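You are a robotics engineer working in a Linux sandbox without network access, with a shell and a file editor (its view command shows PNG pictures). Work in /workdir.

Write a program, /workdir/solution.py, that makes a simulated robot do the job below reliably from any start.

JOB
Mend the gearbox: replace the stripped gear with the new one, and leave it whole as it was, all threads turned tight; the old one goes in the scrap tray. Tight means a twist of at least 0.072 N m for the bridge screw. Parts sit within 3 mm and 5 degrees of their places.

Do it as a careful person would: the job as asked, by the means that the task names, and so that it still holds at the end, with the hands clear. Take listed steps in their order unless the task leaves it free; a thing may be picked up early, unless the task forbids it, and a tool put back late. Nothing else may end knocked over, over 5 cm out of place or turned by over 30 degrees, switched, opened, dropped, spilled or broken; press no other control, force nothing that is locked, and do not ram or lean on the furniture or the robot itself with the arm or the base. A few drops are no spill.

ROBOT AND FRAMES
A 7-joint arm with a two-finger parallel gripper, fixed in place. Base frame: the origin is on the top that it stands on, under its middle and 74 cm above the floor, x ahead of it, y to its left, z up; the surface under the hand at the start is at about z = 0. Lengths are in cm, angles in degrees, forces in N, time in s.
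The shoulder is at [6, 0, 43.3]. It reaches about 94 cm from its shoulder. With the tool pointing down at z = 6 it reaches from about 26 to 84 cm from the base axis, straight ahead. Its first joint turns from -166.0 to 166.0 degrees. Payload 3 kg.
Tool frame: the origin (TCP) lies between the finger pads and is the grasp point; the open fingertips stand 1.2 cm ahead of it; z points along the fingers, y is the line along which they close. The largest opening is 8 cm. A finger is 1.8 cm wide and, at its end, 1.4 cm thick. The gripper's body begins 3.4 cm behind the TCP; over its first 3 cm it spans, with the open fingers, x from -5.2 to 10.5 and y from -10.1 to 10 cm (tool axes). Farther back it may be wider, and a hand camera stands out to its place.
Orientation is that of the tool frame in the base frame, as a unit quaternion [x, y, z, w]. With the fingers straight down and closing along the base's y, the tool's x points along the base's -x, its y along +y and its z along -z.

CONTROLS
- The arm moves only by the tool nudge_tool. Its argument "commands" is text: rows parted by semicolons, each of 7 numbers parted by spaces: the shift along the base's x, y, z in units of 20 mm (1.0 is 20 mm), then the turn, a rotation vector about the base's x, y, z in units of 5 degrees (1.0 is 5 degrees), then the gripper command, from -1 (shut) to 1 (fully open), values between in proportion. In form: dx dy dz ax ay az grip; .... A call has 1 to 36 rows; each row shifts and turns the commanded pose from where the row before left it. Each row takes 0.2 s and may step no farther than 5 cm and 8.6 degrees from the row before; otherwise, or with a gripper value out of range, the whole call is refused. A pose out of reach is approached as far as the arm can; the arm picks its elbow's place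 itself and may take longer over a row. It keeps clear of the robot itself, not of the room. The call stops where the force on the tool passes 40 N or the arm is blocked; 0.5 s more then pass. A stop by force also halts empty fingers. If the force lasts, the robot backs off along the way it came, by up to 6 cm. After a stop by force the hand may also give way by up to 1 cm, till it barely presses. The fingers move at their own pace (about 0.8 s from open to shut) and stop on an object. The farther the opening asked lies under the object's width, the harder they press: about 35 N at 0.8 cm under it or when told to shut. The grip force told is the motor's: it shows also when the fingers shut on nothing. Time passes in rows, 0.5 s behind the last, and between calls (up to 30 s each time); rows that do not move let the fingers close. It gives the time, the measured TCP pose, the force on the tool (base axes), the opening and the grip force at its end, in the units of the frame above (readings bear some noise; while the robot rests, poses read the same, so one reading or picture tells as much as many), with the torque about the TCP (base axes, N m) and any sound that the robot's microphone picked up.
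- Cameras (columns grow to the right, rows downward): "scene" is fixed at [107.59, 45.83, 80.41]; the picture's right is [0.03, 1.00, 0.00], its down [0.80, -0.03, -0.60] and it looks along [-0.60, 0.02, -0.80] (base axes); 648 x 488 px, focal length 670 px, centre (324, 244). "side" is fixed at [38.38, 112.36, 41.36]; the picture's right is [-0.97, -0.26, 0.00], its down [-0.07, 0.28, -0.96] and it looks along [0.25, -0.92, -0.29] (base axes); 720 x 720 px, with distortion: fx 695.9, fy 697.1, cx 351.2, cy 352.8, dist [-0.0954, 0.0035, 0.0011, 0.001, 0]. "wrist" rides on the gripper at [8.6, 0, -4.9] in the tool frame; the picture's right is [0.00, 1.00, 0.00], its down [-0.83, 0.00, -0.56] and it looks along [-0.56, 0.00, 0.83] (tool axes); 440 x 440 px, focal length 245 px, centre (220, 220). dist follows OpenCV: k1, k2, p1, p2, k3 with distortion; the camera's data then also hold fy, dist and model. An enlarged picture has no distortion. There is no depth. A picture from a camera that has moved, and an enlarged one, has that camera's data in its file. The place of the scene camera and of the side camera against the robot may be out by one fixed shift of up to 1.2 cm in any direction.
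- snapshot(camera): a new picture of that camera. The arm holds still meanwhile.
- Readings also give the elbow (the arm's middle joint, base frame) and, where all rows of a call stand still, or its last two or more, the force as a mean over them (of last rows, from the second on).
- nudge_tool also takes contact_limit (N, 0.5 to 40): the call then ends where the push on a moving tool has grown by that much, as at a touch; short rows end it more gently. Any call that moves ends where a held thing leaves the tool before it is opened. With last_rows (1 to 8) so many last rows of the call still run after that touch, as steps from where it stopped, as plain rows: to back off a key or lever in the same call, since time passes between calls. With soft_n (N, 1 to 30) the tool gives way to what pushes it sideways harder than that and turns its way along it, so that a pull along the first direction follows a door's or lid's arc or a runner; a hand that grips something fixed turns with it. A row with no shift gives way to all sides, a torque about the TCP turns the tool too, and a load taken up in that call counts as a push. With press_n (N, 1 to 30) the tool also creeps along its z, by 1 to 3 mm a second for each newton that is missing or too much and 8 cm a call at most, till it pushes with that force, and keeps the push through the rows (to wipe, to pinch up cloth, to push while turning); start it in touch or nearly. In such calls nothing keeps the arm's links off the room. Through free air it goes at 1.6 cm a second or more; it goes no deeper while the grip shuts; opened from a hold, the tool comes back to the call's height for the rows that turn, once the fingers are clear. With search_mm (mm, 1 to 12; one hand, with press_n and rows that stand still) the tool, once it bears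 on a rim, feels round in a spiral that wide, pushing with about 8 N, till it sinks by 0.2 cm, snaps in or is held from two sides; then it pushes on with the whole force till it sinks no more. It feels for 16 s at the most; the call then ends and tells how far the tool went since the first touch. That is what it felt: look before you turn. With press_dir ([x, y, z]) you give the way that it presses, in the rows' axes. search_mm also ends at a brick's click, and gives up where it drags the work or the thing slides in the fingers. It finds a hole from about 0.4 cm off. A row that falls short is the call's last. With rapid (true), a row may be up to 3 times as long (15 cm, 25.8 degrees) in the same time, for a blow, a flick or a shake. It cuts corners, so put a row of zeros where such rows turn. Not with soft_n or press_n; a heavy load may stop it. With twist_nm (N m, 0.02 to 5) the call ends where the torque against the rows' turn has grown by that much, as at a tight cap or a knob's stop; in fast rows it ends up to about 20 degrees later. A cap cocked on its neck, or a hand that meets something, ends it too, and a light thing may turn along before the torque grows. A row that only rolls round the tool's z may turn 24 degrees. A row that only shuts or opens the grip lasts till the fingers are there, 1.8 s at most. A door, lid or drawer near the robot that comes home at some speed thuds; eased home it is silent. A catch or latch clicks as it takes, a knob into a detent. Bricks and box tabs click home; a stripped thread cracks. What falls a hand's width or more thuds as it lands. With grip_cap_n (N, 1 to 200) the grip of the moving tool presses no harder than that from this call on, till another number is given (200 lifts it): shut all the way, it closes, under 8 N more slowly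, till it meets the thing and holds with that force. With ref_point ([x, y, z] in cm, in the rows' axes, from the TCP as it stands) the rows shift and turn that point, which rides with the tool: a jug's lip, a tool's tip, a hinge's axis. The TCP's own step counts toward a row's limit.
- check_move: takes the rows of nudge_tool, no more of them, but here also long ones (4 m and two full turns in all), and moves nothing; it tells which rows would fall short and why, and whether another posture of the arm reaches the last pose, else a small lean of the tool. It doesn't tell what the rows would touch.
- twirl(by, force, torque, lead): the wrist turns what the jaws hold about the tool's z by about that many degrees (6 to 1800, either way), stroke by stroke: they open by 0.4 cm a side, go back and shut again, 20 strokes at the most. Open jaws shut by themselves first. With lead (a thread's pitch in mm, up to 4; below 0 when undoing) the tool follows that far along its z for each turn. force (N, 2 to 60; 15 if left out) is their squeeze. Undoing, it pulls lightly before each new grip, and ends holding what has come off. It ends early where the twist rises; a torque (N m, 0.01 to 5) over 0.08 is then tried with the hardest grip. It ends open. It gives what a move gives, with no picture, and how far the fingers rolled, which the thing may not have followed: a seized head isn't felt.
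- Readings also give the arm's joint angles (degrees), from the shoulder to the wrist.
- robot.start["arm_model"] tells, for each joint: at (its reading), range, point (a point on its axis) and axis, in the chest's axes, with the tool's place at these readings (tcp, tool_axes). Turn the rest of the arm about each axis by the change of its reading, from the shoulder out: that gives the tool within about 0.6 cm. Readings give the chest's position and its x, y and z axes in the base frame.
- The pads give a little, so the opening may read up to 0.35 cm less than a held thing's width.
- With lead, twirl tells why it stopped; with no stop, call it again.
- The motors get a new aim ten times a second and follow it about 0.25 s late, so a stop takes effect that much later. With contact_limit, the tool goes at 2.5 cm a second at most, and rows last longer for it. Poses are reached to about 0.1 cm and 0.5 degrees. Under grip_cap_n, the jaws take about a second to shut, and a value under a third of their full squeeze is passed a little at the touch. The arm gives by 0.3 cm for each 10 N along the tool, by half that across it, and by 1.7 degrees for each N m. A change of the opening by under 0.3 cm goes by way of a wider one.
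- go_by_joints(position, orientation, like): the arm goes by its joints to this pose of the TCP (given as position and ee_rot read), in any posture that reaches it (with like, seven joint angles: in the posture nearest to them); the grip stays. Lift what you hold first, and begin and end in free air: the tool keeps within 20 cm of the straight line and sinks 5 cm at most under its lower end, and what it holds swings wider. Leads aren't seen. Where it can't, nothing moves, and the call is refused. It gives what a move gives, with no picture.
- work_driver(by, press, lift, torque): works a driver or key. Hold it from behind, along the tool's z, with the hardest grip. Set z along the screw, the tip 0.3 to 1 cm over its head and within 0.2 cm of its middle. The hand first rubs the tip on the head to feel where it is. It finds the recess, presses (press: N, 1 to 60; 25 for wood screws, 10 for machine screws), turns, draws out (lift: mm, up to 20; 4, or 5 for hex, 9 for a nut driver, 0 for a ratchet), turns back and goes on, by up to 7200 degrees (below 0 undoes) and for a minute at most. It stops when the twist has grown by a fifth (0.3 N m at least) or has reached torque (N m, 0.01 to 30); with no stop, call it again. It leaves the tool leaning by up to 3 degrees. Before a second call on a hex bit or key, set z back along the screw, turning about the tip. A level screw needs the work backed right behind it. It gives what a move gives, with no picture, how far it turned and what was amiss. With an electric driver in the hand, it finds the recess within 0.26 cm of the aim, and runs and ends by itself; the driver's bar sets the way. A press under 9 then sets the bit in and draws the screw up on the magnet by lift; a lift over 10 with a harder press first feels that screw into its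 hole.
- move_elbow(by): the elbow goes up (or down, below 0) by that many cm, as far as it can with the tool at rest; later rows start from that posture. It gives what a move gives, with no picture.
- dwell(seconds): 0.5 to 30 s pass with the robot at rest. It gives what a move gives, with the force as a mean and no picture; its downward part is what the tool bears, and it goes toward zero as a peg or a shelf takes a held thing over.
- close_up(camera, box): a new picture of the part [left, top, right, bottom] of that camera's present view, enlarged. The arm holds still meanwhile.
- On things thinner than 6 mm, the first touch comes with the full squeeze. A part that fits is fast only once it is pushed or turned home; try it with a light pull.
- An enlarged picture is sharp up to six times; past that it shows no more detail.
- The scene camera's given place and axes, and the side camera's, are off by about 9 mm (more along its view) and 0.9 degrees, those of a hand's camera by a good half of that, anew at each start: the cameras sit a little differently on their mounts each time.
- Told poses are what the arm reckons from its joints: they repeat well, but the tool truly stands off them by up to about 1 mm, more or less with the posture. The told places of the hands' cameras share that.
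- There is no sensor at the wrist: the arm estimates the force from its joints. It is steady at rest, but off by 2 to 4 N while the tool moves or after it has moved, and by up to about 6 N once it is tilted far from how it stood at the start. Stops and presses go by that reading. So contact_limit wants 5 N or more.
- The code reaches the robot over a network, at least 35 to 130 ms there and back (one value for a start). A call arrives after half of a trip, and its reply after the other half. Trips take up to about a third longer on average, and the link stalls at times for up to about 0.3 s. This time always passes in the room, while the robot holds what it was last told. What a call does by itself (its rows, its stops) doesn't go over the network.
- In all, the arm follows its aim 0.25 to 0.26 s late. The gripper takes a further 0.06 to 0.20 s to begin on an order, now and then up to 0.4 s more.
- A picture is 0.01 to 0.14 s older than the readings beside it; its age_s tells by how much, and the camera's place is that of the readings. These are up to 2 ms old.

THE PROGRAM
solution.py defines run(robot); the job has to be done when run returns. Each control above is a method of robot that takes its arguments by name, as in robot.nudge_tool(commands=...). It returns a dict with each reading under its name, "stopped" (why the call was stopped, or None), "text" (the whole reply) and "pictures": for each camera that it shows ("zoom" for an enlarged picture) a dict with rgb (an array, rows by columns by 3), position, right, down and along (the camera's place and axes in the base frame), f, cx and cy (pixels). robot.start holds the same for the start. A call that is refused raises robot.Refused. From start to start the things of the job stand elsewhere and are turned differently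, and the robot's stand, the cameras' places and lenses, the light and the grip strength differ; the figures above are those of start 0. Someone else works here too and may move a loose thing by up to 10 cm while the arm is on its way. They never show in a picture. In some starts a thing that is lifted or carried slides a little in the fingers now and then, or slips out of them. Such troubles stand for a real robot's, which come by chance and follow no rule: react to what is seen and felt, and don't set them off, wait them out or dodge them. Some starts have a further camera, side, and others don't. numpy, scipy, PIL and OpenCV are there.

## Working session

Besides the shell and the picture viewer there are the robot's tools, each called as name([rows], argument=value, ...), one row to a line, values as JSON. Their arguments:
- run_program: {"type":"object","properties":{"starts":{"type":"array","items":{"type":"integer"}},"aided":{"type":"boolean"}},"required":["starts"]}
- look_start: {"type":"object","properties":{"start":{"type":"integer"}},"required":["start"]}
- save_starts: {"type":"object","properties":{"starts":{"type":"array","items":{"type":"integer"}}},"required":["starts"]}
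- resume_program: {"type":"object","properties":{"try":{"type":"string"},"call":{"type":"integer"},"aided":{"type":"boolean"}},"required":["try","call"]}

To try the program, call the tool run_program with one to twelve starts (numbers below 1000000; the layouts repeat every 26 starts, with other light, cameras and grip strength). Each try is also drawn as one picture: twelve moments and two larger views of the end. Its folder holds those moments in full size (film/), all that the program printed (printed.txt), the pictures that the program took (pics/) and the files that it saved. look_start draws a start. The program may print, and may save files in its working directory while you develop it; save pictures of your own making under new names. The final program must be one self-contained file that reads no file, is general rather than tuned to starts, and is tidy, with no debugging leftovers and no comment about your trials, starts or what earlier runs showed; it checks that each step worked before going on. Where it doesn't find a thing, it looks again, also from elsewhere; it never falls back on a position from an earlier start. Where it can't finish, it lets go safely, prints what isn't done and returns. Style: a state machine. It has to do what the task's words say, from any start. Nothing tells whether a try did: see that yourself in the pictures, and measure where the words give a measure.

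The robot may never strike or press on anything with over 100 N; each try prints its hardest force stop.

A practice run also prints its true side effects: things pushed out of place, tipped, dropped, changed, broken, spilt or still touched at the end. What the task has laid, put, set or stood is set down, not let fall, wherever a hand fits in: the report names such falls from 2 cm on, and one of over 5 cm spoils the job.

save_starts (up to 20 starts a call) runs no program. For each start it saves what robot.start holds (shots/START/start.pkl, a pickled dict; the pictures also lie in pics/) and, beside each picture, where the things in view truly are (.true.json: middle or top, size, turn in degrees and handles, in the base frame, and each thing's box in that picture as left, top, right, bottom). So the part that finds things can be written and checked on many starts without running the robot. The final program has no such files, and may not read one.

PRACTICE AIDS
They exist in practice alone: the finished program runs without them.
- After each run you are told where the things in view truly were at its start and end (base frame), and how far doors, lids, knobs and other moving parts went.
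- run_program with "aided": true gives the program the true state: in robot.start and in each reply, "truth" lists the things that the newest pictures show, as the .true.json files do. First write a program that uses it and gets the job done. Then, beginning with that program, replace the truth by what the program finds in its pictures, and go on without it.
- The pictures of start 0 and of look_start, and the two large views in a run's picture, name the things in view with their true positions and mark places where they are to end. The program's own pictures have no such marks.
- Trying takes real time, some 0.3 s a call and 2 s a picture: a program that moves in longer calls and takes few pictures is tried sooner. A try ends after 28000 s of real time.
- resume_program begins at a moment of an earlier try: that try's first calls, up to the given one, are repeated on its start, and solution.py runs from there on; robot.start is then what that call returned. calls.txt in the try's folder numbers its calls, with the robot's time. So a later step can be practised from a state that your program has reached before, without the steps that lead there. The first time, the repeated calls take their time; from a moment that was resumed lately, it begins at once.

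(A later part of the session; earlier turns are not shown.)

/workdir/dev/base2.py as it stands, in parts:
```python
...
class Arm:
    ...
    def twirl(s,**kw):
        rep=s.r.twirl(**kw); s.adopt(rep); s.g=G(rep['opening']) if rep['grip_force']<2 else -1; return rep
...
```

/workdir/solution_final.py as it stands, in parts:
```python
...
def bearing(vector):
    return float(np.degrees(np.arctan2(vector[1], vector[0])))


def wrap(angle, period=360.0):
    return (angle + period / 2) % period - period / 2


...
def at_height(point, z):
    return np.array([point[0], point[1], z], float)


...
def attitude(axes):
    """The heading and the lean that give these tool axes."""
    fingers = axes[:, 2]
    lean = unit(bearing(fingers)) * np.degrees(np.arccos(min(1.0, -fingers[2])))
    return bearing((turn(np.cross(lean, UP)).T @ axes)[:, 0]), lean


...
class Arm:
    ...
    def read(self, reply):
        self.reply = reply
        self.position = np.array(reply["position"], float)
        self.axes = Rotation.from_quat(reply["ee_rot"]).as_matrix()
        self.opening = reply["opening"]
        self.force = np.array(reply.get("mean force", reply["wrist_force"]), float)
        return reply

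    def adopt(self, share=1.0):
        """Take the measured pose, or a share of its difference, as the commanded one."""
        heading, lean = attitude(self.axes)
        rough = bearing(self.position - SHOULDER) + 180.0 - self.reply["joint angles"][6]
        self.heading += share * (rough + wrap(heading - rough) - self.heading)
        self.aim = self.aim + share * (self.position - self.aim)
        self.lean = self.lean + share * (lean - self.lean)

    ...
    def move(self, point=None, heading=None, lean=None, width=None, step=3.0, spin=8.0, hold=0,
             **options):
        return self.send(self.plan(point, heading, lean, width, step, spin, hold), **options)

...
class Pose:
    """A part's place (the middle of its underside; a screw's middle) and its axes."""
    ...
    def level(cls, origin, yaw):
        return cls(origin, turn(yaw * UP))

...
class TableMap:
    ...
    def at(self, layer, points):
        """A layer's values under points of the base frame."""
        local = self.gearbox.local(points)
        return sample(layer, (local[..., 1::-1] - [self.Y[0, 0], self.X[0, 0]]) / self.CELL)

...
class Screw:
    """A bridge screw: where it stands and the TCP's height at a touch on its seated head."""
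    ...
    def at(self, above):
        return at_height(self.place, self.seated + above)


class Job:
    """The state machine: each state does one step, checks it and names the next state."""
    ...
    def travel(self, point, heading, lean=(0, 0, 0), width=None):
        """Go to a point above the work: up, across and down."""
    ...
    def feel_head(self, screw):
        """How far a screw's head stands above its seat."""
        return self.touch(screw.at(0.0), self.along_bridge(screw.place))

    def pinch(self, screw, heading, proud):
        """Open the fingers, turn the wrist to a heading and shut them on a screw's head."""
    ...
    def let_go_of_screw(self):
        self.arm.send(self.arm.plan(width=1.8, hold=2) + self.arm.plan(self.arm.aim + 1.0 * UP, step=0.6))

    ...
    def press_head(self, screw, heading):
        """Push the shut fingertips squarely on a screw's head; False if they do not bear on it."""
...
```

resume_program(try="082_start1025", call=381, aided=true)

```text
start 1025: the program ran to its end; ended at 1291 s after 111 calls; force stops 0; side effects: none; picture: runs/084_start1025/film.png
truly, at the start (base frame, cm): steel pinion middle [63.5, 34.1, 5.8], turned 135.0 degrees; new gear middle [82.6, 32.4, 1.6], turned -172.0 degrees; brass gear middle [58.1, 39.5, 6.3], turned 135.0 degrees; bridge plate middle [60.8, 36.8, 7.7], turned 135.0 degrees; bridge screw middle [66.4, 31.2, 7.6], turned 135.0 degrees; bridge screw middle [55.2, 42.4, 7.6], turned 135.0 degrees; stripped gear middle [60.7, 36.6, 5.8], turned 135.0 degrees; scrap top [62.5, 16.5, 0.4], turned 97.0 degrees; leaflet middle [37.8, 10.9, 13.3], turned 130.0 degrees; cross screwdriver middle [43.6, 49.3, 1.5], turned -157.0 degrees
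truly, at the end (base frame, cm): steel pinion middle [63.5, 34.1, 5.8], turned 135.0 degrees; new gear middle [60.8, 36.8, 5.8], turned 136.0 degrees; brass gear middle [58.1, 39.4, 6.3], turned 134.0 degrees; bridge plate middle [60.8, 36.8, 7.7], turned 135.0 degrees; bridge screw middle [66.4, 31.2, 7.6], turned 90.0 degrees; bridge screw middle [55.2, 42.4, 7.6], turned -178.0 degrees; stripped gear middle [62.6, 16.0, 2.0], turned 135.0 degrees; scrap top [62.5, 16.5, 0.4], turned 97.0 degrees; cross screwdriver middle [43.6, 49.3, 1.5], turned -157.0 degrees; scrap tray middle [62.5, 16.5, 1.4], turned 97.0 degrees; leaflet middle [37.8, 10.9, 13.3], turned 130.0 degrees
screw 0
  free air 0.072: no stop hand 19.9 screw [80]>[80] Mz 0.31
  free air 0.072: no stop hand 19.8 screw [80]>[80] Mz 0.19
  pinch 0.072: no stop hand 20.0 screw [80]>[82] Mz 0.24
  pinch 0.072: no stop hand 20.0 screw [82]>[83] Mz 0.27
  pressed 0.072: no stop hand 19.8 screw [83]>[86] Mz 0.15
  pressed 0.072: no stop hand 19.8 screw [86]>[88] Mz 0.13
  pressed 0.085: no stop hand 20.2 screw [88]>[90] Mz 0.25
screw 1
  free air 0.072: no stop hand 19.8 screw [173]>[173] Mz 0.26
  free air 0.072: no stop hand 19.7 screw [173]>[173] Mz 0.31
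  pinch 0.072: no stop hand 20.2 screw [173]>[174] Mz 0.31
  pinch 0.072: no stop hand 20.2 screw [174]>[175] Mz 0.3
  pressed 0.072: no stop hand 19.7 screw [175]>[177] Mz 0.27
  pressed 0.072: no stop hand 19.9 screw [177]>[179] Mz 0.17
  pressed 0.085: no stop hand 20.0 screw [180]>[-178] Mz 0.16
```

```bash
cd /workdir; cp solution_final.py solution.py; md5sum solution.py
```

```text
e3f7b919a529377119438d2330bb3ca5  solution.py
```

```bash
cd /workdir; cat dev/creep.py; echo ----; cat dev/screws.py | head -60; echo ----; grep -l "twirl" runs/*/calls.txt | head -20; echo; for d in runs/081_start0 runs/081_start264 runs/081_start265 runs/081_start266 runs/081_start267 runs/081_start3; do grep -m1 "== loosen_screws" $d/log.txt | cut -c1-130; done; grep "_probe" runs/081_start264/log.txt | cut -c1-220 | head -30
```

```text
def _yaw(self, screw):
    return [round(t['yaw']) for t in self.arm.reply.get('truth', []) if t['name']=='bridge screw' and np.linalg.norm((t['centre']-screw.place)[:2])<1]
def _exp(self):
    self.feel_screws(); arm=self.arm
    x=round(self.gearbox.origin[0])
    plans={57:[(70,2.0),(144,4.0)],43:[(36,1.0),(250,7.0)],50:[(144,2.0),(70,5.0)]}[min((57,43,50),key=lambda v:abs(v-x))]
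    for screw,(by,spin) in zip(self.screws,plans):
        start=screw.low+max(175,by+10)
        self.travel(screw.at(1.0), start, width=0.0)
        self.eye.look()
        out=[]
        for _ in range(7):
            if self.press_head(screw, start):
                p0=arm.position
                ok=arm.move(heading=arm.heading-by, spin=spin)
                out.append(f"{135-_yaw(self,screw)[0]}{'' if ok else '!'}(d{np.linalg.norm((arm.position-screw.place)[:2]):.2f} F{arm.force[2]:.0f})")
            else: out.append('nopress')
            arm.move(at_height(arm.aim, screw.seated + 0.4), step=0.8)
        print(by,spin,' '.join(out))
    return None
Job.loosen_screws=_exp
----
import sys,re,glob
for pat in sys.argv[1:]:
  for f in sorted(glob.glob(f'/workdir/runs/{pat}*/log.txt')):
    print(f.split('/')[-2]); out={'screw0':[], 'screw1':[]}; on=False
    for l in open(f):
        if l.startswith('== tighten'): on=True
        if not on or l.startswith('=='): continue
        who=l.split()[1].split('/')[-1]
        for m in re.finditer(r'\|(screw\d)b? \[(.*?)\] y(-?\d+) t(\d+)',l):
            out[m.group(1)].append(f"{dict(pinch='p',screw_in='S',tighten='T',press_head='h').get(who,'?')}{m.group(3)}"+(f"@{m.group(2).split()[-1]}" if who=='screw_in' else ''))
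    for k,v in out.items(): print('  ',k,' '.join(x for x in v if x[0]!='p'))
----
runs/004_start0/calls.txt
runs/005_start0/calls.txt
runs/006_start0/calls.txt
runs/007_start0/calls.txt
runs/008_start0/calls.txt
runs/009_start0/calls.txt
runs/021_start0/calls.txt
runs/022_start0/calls.txt
runs/023_start0/calls.txt
runs/024_start0/calls.txt
runs/025_start0/calls.txt
runs/026_start0/calls.txt

== loosen_screws call 14 t 20.3 STATE {'g': ([57.33859760283965, 47.244853567426745, 0.0], [[-0.7089752543202765, -0.7052333576636
== loosen_screws call 14 t 20.1 STATE {'g': ([50.315281981808944, 40.38062700352545, 0.0], [[-0.7068894985756254, -0.7073239970505
== loosen_screws call 14 t 20.7 STATE {'g': ([43.289351770655955, 54.47568683142435, 0.0], [[-0.7073714270760563, -0.7068420362120
== loosen_screws call 15 t 21.0 STATE {'g': ([50.01127503240656, 40.3474976627702, 0.0], [[-0.7084450133575799, -0.705766011542620
== loosen_screws call 16 t 22.7 STATE {'g': ([57.15576064197696, 47.24042674352885, 0.0], [[-0.7075017684089047, -0.70671157320244
== loosen_screws call 14 t 21.4 STATE {'g': ([43.11429657177124, 40.53854419654119, 0.0], [[-0.710250777525498, -0.703948743179803
381 _end/_probe/travel t1057 p[-7.82, 0.03, 10.61] h-100 e62 j7,41 o1.8 F[-1, 0, 1]
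382 _end/_probe snapshot
383 _end/_probe/pinch t1060 p[-7.85, -0.08, 9.31] h-100 e61 j8,43 o0.76 F[-1, 2, 1]
384 _end/_probe t1062 p[-7.85, -0.08, 9.31] h-100 e61 j7,43 o0.76 F[0, 1, 1]
385 _end/_probe t1063 p[-7.85, -0.08, 9.32] h-99 e61 j7,43 o0.76 F[-1, 2, 1] STOP stopped in row 4: the torque grew by the amount asked; the commanded p
386 _end/_probe/pinch t1067 p[-7.87, -0.04, 9.43] h-100 e61 j7,43 o0.78 F[0, 1, 1]
387 _end/_probe t1068 p[-7.87, -0.04, 9.43] h-100 e61 j7,43 o0.78 F[1, 1, 1]
388 _end/_probe t1069 p[-7.88, -0.04, 9.43] h-100 e61 j7,43 o0.78 F[0, 1, 0] STOP stopped in row 3: the torque grew by the amount asked; the commanded p
389 _end/_probe/pinch t1073 p[-7.88, -0.02, 9.36] h-100 e61 j7,43 o0.78 F[0, 0, -1]
390 _end/_probe t1074 p[-7.88, -0.02, 9.36] h-100 e61 j7,43 o0.78 F[0, 0, 0]
391 _end/_probe t1076 p[-7.88, -0.02, 9.36] h-98 e61 j6,43 o0.78 F[0, 0, 0] STOP stopped in row 8: the torque grew by the amount asked; the commanded p |screw0 [-7.9, -0.0, 7.6] y170 t0
392 _end/_probe/pinch t1080 p[-7.9, -0.0, 9.36] h-100 e61 j7,43 o0.78 F[-1, 1, 1]
393 _end/_probe t1081 p[-7.9, -0.0, 9.36] h-100 e61 j7,43 o0.78 F[-2, 2, 1]
394 _end/_probe t1083 p[-7.9, -0.0, 9.36] h-99 e61 j7,43 o0.78 F[0, 0, 1] STOP stopped in row 3: the torque grew by the amount asked; the commanded p
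395 _end/_probe/pinch t1086 p[-7.91, 0.02, 9.36] h-100 e61 j7,43 o0.78 F[0, 1, 0]
396 _end/_probe t1088 p[-7.91, 0.0, 9.34] h-100 e61 j7,43 o0.78 F[1, 1, 1]
397 _end/_probe t1090 p[-7.91, 0.0, 9.34] h-97 e61 j6,43 o0.78 F[-1, 0, -1] STOP stopped in row 8: the torque grew by the amount asked; the commanded p
398 _end/_probe/let_go_of_screw t1092 p[-7.92, -0.0, 10.36] h-97 e62 j6,42 o1.78 F[-1, 0, 0]
399 _end/_probe/travel t1095 p[7.89, -0.02, 10.65] h-85 e62 j2,40 o1.78 F[-1, 0, 1]
400 _end/_probe snapshot
401 _end/_probe/pinch t1098 p[7.86, -0.0, 9.39] h-85 e61 j3,42 o0.76 F[-1, 1, 0]
402 _end/_probe t1100 p[7.86, -0.0, 9.39] h-85 e61 j3,42 o0.76 F[-1, 1, 0]
403 _end/_probe t1101 p[7.86, -0.0, 9.39] h-85 e61 j3,42 o0.76 F[-1, 1, 0] STOP stopped in row 3: the torque grew by the amount asked; the commanded p
404 _end/_probe/pinch t1105 p[7.84, 0.02, 9.4] h-85 e61 j3,42 o0.76 F[0, 1, 0]
405 _end/_probe t1106 p[7.84, 0.02, 9.4] h-85 e61 j3,42 o0.76 F[1, 1, 0]
406 _end/_probe t1107 p[7.84, 0.02, 9.4] h-85 e61 j3,42 o0.76 F[0, 0, 0] STOP stopped in row 3: the torque grew by the amount asked; the commanded p
407 _end/_probe/pinch t1110 p[7.88, -0.03, 9.41] h-85 e61 j3,42 o0.76 F[0, 1, -1] |screw0 [-7.9, -0.0, 7.6] y171 t0
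408 _end/_probe t1112 p[7.88, -0.03, 9.41] h-85 e61 j3,42 o0.76 F[0, 0, -1]
409 _end/_probe t1114 p[7.89, -0.03, 9.41] h-83 e61 j3,42 o0.76 F[0, 0, 0] STOP stopped in row 6: the torque grew by the amount asked; the commanded p
410 _end/_probe/pinch t1117 p[7.86, -0.0, 9.43] h-85 e61 j3,42 o0.76 F[-1, 1, 1]
```

```bash
cd /workdir; for f in $(grep -l "twirl" runs/*/calls.txt | head -8); do d=$(dirname $f); echo "== $d"; grep -i -o ".\{0,200\}\(twist\|rolled\).\{0,300\}" $d/printed.txt | head -8 | cut -c1-520; done
```

```text
== runs/004_start0
twirl | time: 21.9 | position: [62.82, 41.85, 9.34] | wrist_force: [0.5, -0.1, 0.1] | mean force: [0.49, 0.09, 0.14] | moment: [-0.07, 0.04, -0.02] | opening: 1.47 | grip_force: 0.0 | fingers rolled: -90.0 | strokes: 2
twirl | time: 57.2 | position: [62.85, 41.8, 9.42] | wrist_force: [-1.1, 0.5, -0.4] | mean force: [-1.03, 0.53, -0.37] | moment: [-0.11, 0.02, -0.06] | opening: 1.47 | grip_force: 0.1 | fingers rolled: -360.0 | strokes: 4
twirl | time: 130.3 | position: [62.87, 41.86, 9.67] | wrist_force: [-0.7, -0.5, -0.9] | mean force: [-0.85, -0.45, -0.77] | moment: [0.01, -0.11, -0.01] | opening: 1.5 | grip_force: 0.0 | fingers rolled: -1020.0 | strokes: 7
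== runs/005_start0
twirl | time: 184.5 | position: [62.83, 41.79, 10.36] | wrist_force: [-1.1, -0.2, -0.4] | moment: [0.04, 0.0, -0.1] | opening: 0.79 | grip_force: 26.6 | fingers rolled: -710.0 | strokes: 5 | stopped: it has come off its thread and is still held
twirl | time: 251.3 | position: [62.83, 41.83, 9.54] | wrist_force: [-0.1, -0.9, -0.9] | mean force: [-0.25, -0.67, -0.79] | moment: [0.14, -0.01, -0.05] | opening: 1.5 | grip_force: 0.1 | fingers rolled: 1210.0 | strokes: 7
twirl | time: 333.6 | position: [62.82, 41.79, 9.38] | wrist_force: [0.4, 0.1, 0.2] | mean force: [0.5, 0.2, 0.17] | moment: [0.06, -0.1, -0.07] | opening: 1.53 | grip_force: 0.1 | fingers rolled: 974.0 | strokes: 9 | stopped: the twist at the wrist rose to the torque asked for
== runs/006_start0
twirl 0.1 | time: 349.4 | position: [62.82, 41.79, 9.34] | wrist_force: [-0.5, 0.0, -0.2] | mean force: [-0.55, 0.0, -0.1] | moment: [0.0, -0.06, -0.05] | opening: 1.5 | grip_force: 0.2 | fingers rolled: 60.0 | strokes: 2
twirl 0.12 | time: 356.7 | position: [62.85, 41.81, 9.33] | wrist_force: [-0.8, 0.2, 0.0] | mean force: [-0.71, 0.43, 0.06] | moment: [-0.09, -0.16, -0.13] | opening: 1.47 | grip_force: 0.0 | fingers rolled: 60.0 | strokes: 1
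twirl 0.15 | time: 363.1 | position: [62.85, 41.81, 9.32] | wrist_force: [0.4, 0.7, -0.9] | mean force: [0.35, 0.62, -0.84] | moment: [-0.02, 0.02, -0.02] | opening: 1.47 | grip_force: 0.0 | fingers rolled: 60.0 | strokes: 1
twirl 0.2 | time: 375.8 | position: [62.84, 41.83, 9.32] | wrist_force: [0.1, -0.7, 0.3] | mean force: [0.07, -0.63, 0.21] | moment: [0.09, -0.04, -0.02] | opening: 1.47 | grip_force: 0.1 | fingers rolled: 60.0 | strokes: 1
twirl 0.25 | time: 388.5 | position: [62.84, 41.82, 9.32] | wrist_force: [0.0, -0.2, -1.0] | mean force: [0.1, -0.14, -1.03] | moment: [-0.05, 0.02, -0.03] | opening: 1.46 | grip_force: 0.1 | fingers rolled: 60.0 | strokes: 1
twirl 0.3 | time: 400.9 | position: [62.85, 41.8, 9.31] | wrist_force: [0.5, 0.1, 0.0] | mean force: [0.37, 0.12, -0.01] | moment: [-0.02, -0.01, -0.08] | opening: 1.46 | grip_force: 0.1 | fingers rolled: 60.0 | strokes: 1
twirl 0.4 | time: 413.5 | position: [62.86, 41.8, 9.32] | wrist_force: [0.3, -0.7, -0.4] | mean force: [0.21, -0.56, -0.39] | moment: [0.17, 0.0, -0.08] | opening: 1.47 | grip_force: 0.2 | fingers rolled: 60.0 | strokes: 1
twirl 0.6 | time: 426.2 | position: [62.86, 41.78, 9.35] | wrist_force: [0.7, 0.1, -1.2] | mean force: [0.66, 0.21, -1.14] | moment: [0.07, 0.07, -0.06] | opening: 1.46 | grip_force: 0.0 | fingers rolled: 60.0 | strokes: 1
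== runs/007_start0
== runs/008_start0
roll -10 {'twist_nm': 0.04} [132.0, 135.0] j7 11.5 z 9.23 op 0.79 35.1 F [0.3, -0.2, -0.3] M [-0.03, 0.02, -0.03] stopped in row 2: the torque grew by the amount asked; the c t 345.0 19
roll -10 {'twist_nm': 0.06} [132.0, 134.0] j7 11.8 z 9.25 op 0.78 35.1 F [1.0, -0.1, -0.5] M [-0.09, -0.08, 0.01] stopped in row 3: the torque grew by the amount asked; the c t 348.9 27
roll -10 {'twist_nm': 0.08} [132.0, 127.0] j7 19.5 z 9.23 op 0.78 35.0 F [3.2, 0.2, -0.4] M [-0.1, -0.12, -0.06] None t 356.1 40
roll -10 {'twist_nm': 0.1} [132.0, 120.0] j7 20.1 z 9.25 op 0.78 35.2 F [2.7, -2.8, 0.9] M [-0.06, 0.06, 0.0] None t 363.6 54
roll -10 {'twist_nm': 0.12} [132.0, 117.0] j7 19.9 z 9.26 op 0.77 35.6 F [0.5, -3.1, 0.5] M [0.04, -0.24, -0.05] None t 370.9 67
roll -10 {'twist_nm': 0.15} [132.0, 115.0] j7 20.1 z 9.23 op 0.77 35.2 F [3.1, -0.8, 0.3] M [-0.19, -0.24, -0.06] None t 379.1 86
roll -10 {'twist_nm': 0.2} [132.0, 114.0] j7 19.7 z 9.24 op 0.78 35.1 F [2.9, -1.1, -1.1] M [-0.05, -0.18, 0.0] None t 386.6 101
roll 10 {'twist_nm': 0.04} [132.0, 114.0] j7 11.4 z 9.23 op 0.75 35.1 F [-0.7, -1.6, 0.2] M [-0.05, -0.02, -0.02] stopped in row 2: the torque grew by the amount asked; the c t 391.7 111
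== runs/009_start0
roll -15 0.5 {'twist_nm': 0.02} screw 135.0 dj7 11.7 z 9.3 op 1.62 Mz 0.0 stopped in row 29: None
roll -15 0.5 {'twist_nm': 0.03} screw 135.0 dj7 13.2 z 9.29 op 1.62 Mz -0.1 None None
roll -15 0.5 {'twist_nm': 0.04} screw 135.0 dj7 13.2 z 9.29 op 1.62 Mz -0.13 None None
roll -15 0.5 {'twist_nm': 0.06} screw 135.0 dj7 12.9 z 9.3 op 1.62 Mz -0.07 None None
roll -15 3 {'twist_nm': 0.02} screw 135.0 dj7 12.8 z 9.29 op 1.62 Mz -0.1 None None
roll -15 3 {'twist_nm': 0.03} screw 135.0 dj7 12.9 z 9.28 op 1.62 Mz -0.1 None None
roll -15 3 {'twist_nm': 0.04} screw 135.0 dj7 12.8 z 9.35 op 1.62 Mz -0.03 None None
roll -15 3 {'twist_nm': 0.06} screw 135.0 dj7 13.3 z 9.3 op 1.62 Mz -0.12 None None
== runs/021_start0
twirl | time: 78.1 | position: [62.87, 41.88, 9.43] | wrist_force: [-0.2, -0.7, -0.5] | mean force: [-0.39, -0.53, -0.62] | moment: [0.02, -0.02, 0.0] | opening: 1.5 | grip_force: 0.1 | fingers rolled: -930.0 | strokes: 6
twirl | time: 148.4 | position: [62.85, 41.77, 9.63] | wrist_force: [0.0, -0.4, -0.6] | mean force: [0.02, -0.6, -0.65] | moment: [0.05, -0.1, -0.11] | opening: 1.5 | grip_force: 0.0 | fingers rolled: -900.0 | strokes: 6
twirl | time: 178.4 | position: [62.86, 41.77, 10.21] | wrist_force: [0.6, -0.7, -0.8] | moment: [-0.01, 0.03, -0.11] | opening: 0.77 | grip_force: 28.7 | fingers rolled: -350.0 | strokes: 3 | stopped: it has come off its thread and is still held
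twirl | time: 266.2 | position: [51.68, 52.93, 9.54] | wrist_force: [0.2, -0.5, -0.3] | mean force: [0.41, -0.47, -0.25] | moment: [0.05, 0.0, -0.03] | opening: 1.44 | grip_force: 0.0 | fingers rolled: -890.0 | strokes: 6
twirl | time: 337.8 | position: [51.67, 52.98, 9.81] | wrist_force: [0.1, -0.1, 0.7] | mean force: [0.11, -0.14, 0.84] | moment: [-0.02, -0.02, -0.06] | opening: 1.44 | grip_force: 0.0 | fingers rolled: -890.0 | strokes: 6
twirl | time: 380.2 | position: [51.65, 52.93, 10.42] | wrist_force: [-0.3, 0.0, -0.3] | moment: [-0.15, -0.13, -0.11] | opening: 0.74 | grip_force: 28.2 | fingers rolled: -540.0 | strokes: 4 | stopped: it has come off its thread and is still held
== runs/022_start0
```

```bash
cd /workdir; cat > dev/endprobe3.py <<'EOF'


# ======== development only: measures the screws after a finished try ========
def run(robot):
    st = dict(robot.dwell(seconds=0.5)); shot = robot.snapshot(camera='wrist'); st['pictures'] = shot['pictures']; robot.start = st
    job = Job(robot); arm = job.arm
    truth = shot.get('truth') or st.get('truth')
    ss = [np.array(t['centre'], float) for t in truth if t['name'] == 'bridge screw']
    job.gearbox = Pose.level(at_height((ss[0] + ss[1]) / 2, 0.0), bearing(ss[1] - ss[0]))
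    screw = Screw(at_height(ss[1], 0.0))
    screw.seated += job.feel_head(screw)
    for heading in (screw.low + 50, screw.low + 140):
        job.pinch(screw, heading, 0.0)
        across = arm.axes[:, 1]
        screw.place = screw.place + ((arm.position - screw.place) @ across) * at_height(across, 0.0)
    job.let_go_of_screw()
    robot.snapshot(camera='wrist')
    def yaw():
        return [round(t['yaw']) for t in arm.reply.get('truth', []) if t['name'] == 'bridge screw' and np.linalg.norm((t['centre'] - screw.place)[:2]) < 1]
    def trial(tag, tq, by):
        y0 = yaw(); h0 = attitude(arm.axes)[0]
        ok = arm.move(heading=arm.heading + by, spin=0.5, twist_nm=tq)
        print(f"  {tag} {by} {tq}: {'no stop' if ok else str(arm.reply['stopped'])[:45]} hand {wrap(attitude(arm.axes)[0]-h0):.1f} screw {y0}>{yaw()}")
        return ok
    for by in (5, -5):
        arm.move(hold=3); trial('free air', 0.02, by)
    for by in (5, -5):
        for tq in (0.04, 0.055, 0.072, 0.09):
            job.pinch(screw, screw.low + 140, 0.0); arm.move(hold=2)
            if trial('pinch', tq, by): break
    job.pinch(screw, screw.low + 140, 0.0)
    y0 = yaw(); r = arm.read(robot.twirl(by=40, force=60, torque=0.072, lead=0.8)); arm.adopt()
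    print('twirl', y0, yaw(), r.get('fingers rolled'), r['stopped'])
    job.let_go_of_screw()
EOF
cat solution_final.py dev/endprobe3.py > solution.py; python3 -m py_compile solution.py
```

```text
(no output)
```

resume_program(try="082_start1025", call=381, aided=true)

```text
start 1025: the program ran to its end; ended at 1109 s after 32 calls; force stops 0; side effects: none; picture: runs/085_start1025/film.png
truly, at the start (base frame, cm): steel pinion middle [63.5, 34.1, 5.8], turned 135.0 degrees; new gear middle [82.6, 32.4, 1.6], turned -172.0 degrees; brass gear middle [58.1, 39.5, 6.3], turned 135.0 degrees; bridge plate middle [60.8, 36.8, 7.7], turned 135.0 degrees; bridge screw middle [66.4, 31.2, 7.6], turned 135.0 degrees; bridge screw middle [55.2, 42.4, 7.6], turned 135.0 degrees; stripped gear middle [60.7, 36.6, 5.8], turned 135.0 degrees; scrap top [62.5, 16.5, 0.4], turned 97.0 degrees; leaflet middle [37.8, 10.9, 13.3], turned 130.0 degrees; cross screwdriver middle [43.6, 49.3, 1.5], turned -157.0 degrees
truly, at the end (base frame, cm): steel pinion middle [63.5, 34.1, 5.8], turned 135.0 degrees; new gear middle [60.8, 36.8, 5.8], turned 136.0 degrees; brass gear middle [58.1, 39.4, 6.3], turned 134.0 degrees; bridge plate middle [60.8, 36.8, 7.7], turned 135.0 degrees; bridge screw middle [66.4, 31.2, 7.6], turned 80.0 degrees; bridge screw middle [55.2, 42.4, 7.6], turned 173.0 degrees; stripped gear middle [62.6, 16.0, 2.0], turned 135.0 degrees; scrap top [62.5, 16.5, 0.4], turned 97.0 degrees; cross screwdriver middle [43.6, 49.3, 1.5], turned -157.0 degrees; scrap tray middle [62.5, 16.5, 1.4], turned 97.0 degrees; leaflet middle [37.8, 10.9, 13.3], turned 130.0 degrees
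  free air 5 0.02: no stop hand 4.6 screw [173]>[173]
  free air -5 0.02: stopped in row 6: the torque grew by the amou hand -2.3 screw [173]>[173]
  pinch 5 0.04: no stop hand 4.8 screw [173]>[173]
  pinch -5 0.04: stopped in row 3: the torque grew by the amou hand -0.5 screw [173]>[173]
  pinch -5 0.055: stopped in row 6: the torque grew by the amou hand -1.7 screw [173]>[173]
  pinch -5 0.072: stopped in row 2: the torque grew by the amou hand -0.5 screw [173]>[173]
  pinch -5 0.09: stopped in row 3: the torque grew by the amou hand -0.6 screw [173]>[173]
twirl [173] [173] 2.0 the twist at the wrist rose to the torque asked for
```

```bash
cd /workdir; cp solution_final.py solution.py; md5sum solution.py
```

```text
e3f7b919a529377119438d2330bb3ca5  solution.py
```

```bash
cd /workdir; python3 - <<'EOF'
s=open('dev/endprobe3.py').read()
head=s[:s.index("    for by in (5, -5):")]
tail='''    for tq in (0.035, 0.05, 0.072):
        arm.move(heading=screw.low + 140, hold=2)
        if trial('free air', tq, -5): break
    for tq in (0.11, 0.13, 0.15):
        job.pinch(screw, screw.low + 140, 0.0); arm.move(hold=2)
        if trial('pinch', tq, -5): break
    for tq in (0.02, 0.03):
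        job.pinch(screw, screw.low + 140, 0.0); arm.move(hold=2)
        if trial('pinch', tq, 5): break
    job.let_go_of_screw()
    job.travel(screw.at(1.0), screw.low + 140, width=0.0)
    for by, limits in ((-5, (0.11, 0.14, 0.17)), (5, (0.03, 0.05))):
        for tq in limits:
            ok = job.press_head(screw, screw.low + 140) and trial('pressed', tq, by)
            arm.move(at_height(arm.aim, screw.seated + 0.4), step=0.8)
            if ok: break
'''
open('dev/endprobe4.py','w').write(head+tail)
EOF
cat solution_final.py dev/endprobe4.py > solution.py; python3 -m py_compile solution.py
```

```text
(no output)
```

resume_program(try="082_start1025", call=381, aided=true)

```text
start 1025: the program ran to its end; ended at 1156 s after 74 calls; force stops 0; side effects: none; picture: runs/086_start1025/film.png
truly, at the start (base frame, cm): steel pinion middle [63.5, 34.1, 5.8], turned 135.0 degrees; new gear middle [82.6, 32.4, 1.6], turned -172.0 degrees; brass gear middle [58.1, 39.5, 6.3], turned 135.0 degrees; bridge plate middle [60.8, 36.8, 7.7], turned 135.0 degrees; bridge screw middle [66.4, 31.2, 7.6], turned 135.0 degrees; bridge screw middle [55.2, 42.4, 7.6], turned 135.0 degrees; stripped gear middle [60.7, 36.6, 5.8], turned 135.0 degrees; scrap top [62.5, 16.5, 0.4], turned 97.0 degrees; leaflet middle [37.8, 10.9, 13.3], turned 130.0 degrees; cross screwdriver middle [43.6, 49.3, 1.5], turned -157.0 degrees
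truly, at the end (base frame, cm): steel pinion middle [63.5, 34.1, 5.8], turned 135.0 degrees; new gear middle [60.8, 36.8, 5.8], turned 136.0 degrees; brass gear middle [58.1, 39.4, 6.3], turned 134.0 degrees; bridge plate middle [60.8, 36.8, 7.7], turned 135.0 degrees; bridge screw middle [66.4, 31.2, 7.6], turned 80.0 degrees; bridge screw middle [55.2, 42.4, 7.6], turned 174.0 degrees; stripped gear middle [62.6, 16.0, 2.0], turned 135.0 degrees; scrap top [62.5, 16.5, 0.4], turned 97.0 degrees; cross screwdriver middle [43.6, 49.3, 1.5], turned -157.0 degrees; scrap tray middle [62.5, 16.5, 1.4], turned 97.0 degrees; leaflet middle [37.8, 10.9, 13.3], turned 130.0 degrees
  free air -5 0.035: no stop hand -4.9 screw [173]>[173]
  pinch -5 0.11: stopped in row 9: the torque grew by the amou hand -3.4 screw [173]>[173]
  pinch -5 0.13: stopped in row 4: the torque grew by the amou hand -1.2 screw [173]>[173]
  pinch -5 0.15: no stop hand -4.8 screw [173]>[173]
  pinch 5 0.02: no stop hand 4.9 screw [173]>[173]
  pressed -5 0.11: stopped in row 7: the torque grew by the amou hand -2.1 screw [173]>[173]
  pressed -5 0.14: stopped in row 4: the torque grew by the amou hand -1.2 screw [173]>[173]
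  pressed -5 0.17: stopped in row 4: the torque grew by the amou hand -1.3 screw [173]>[173]
  pressed 5 0.03: no stop hand 4.6 screw [173]>[174]
```

```bash
cd /workdir; cp solution_final.py solution.py; md5sum solution.py
```

```text
e3f7b919a529377119438d2330bb3ca5  solution.py
```

```bash
cd /workdir; cmp solution.py runs/082_start1035/solution.py && echo "same as tested"; python3 -m py_compile solution.py && echo compiles; grep -n -i "truth\|open(\|pickle\|development\|debug\|\.json\|np\.load\|imread\|imwrite" solution.py; grep -n "^import\|^from" solution.py; tail -3 solution.py; mv solution_final.py solution_077.py dev/
```

```text
same as tested
compiles
6:from collections import Counter
8:import cv2
9:import numpy as np
10:from scipy import ndimage
11:from scipy.optimize import least_squares
12:from scipy.spatial import ConvexHull
13:from scipy.spatial.transform import Rotation

def run(robot):
    Job(robot).run()
```

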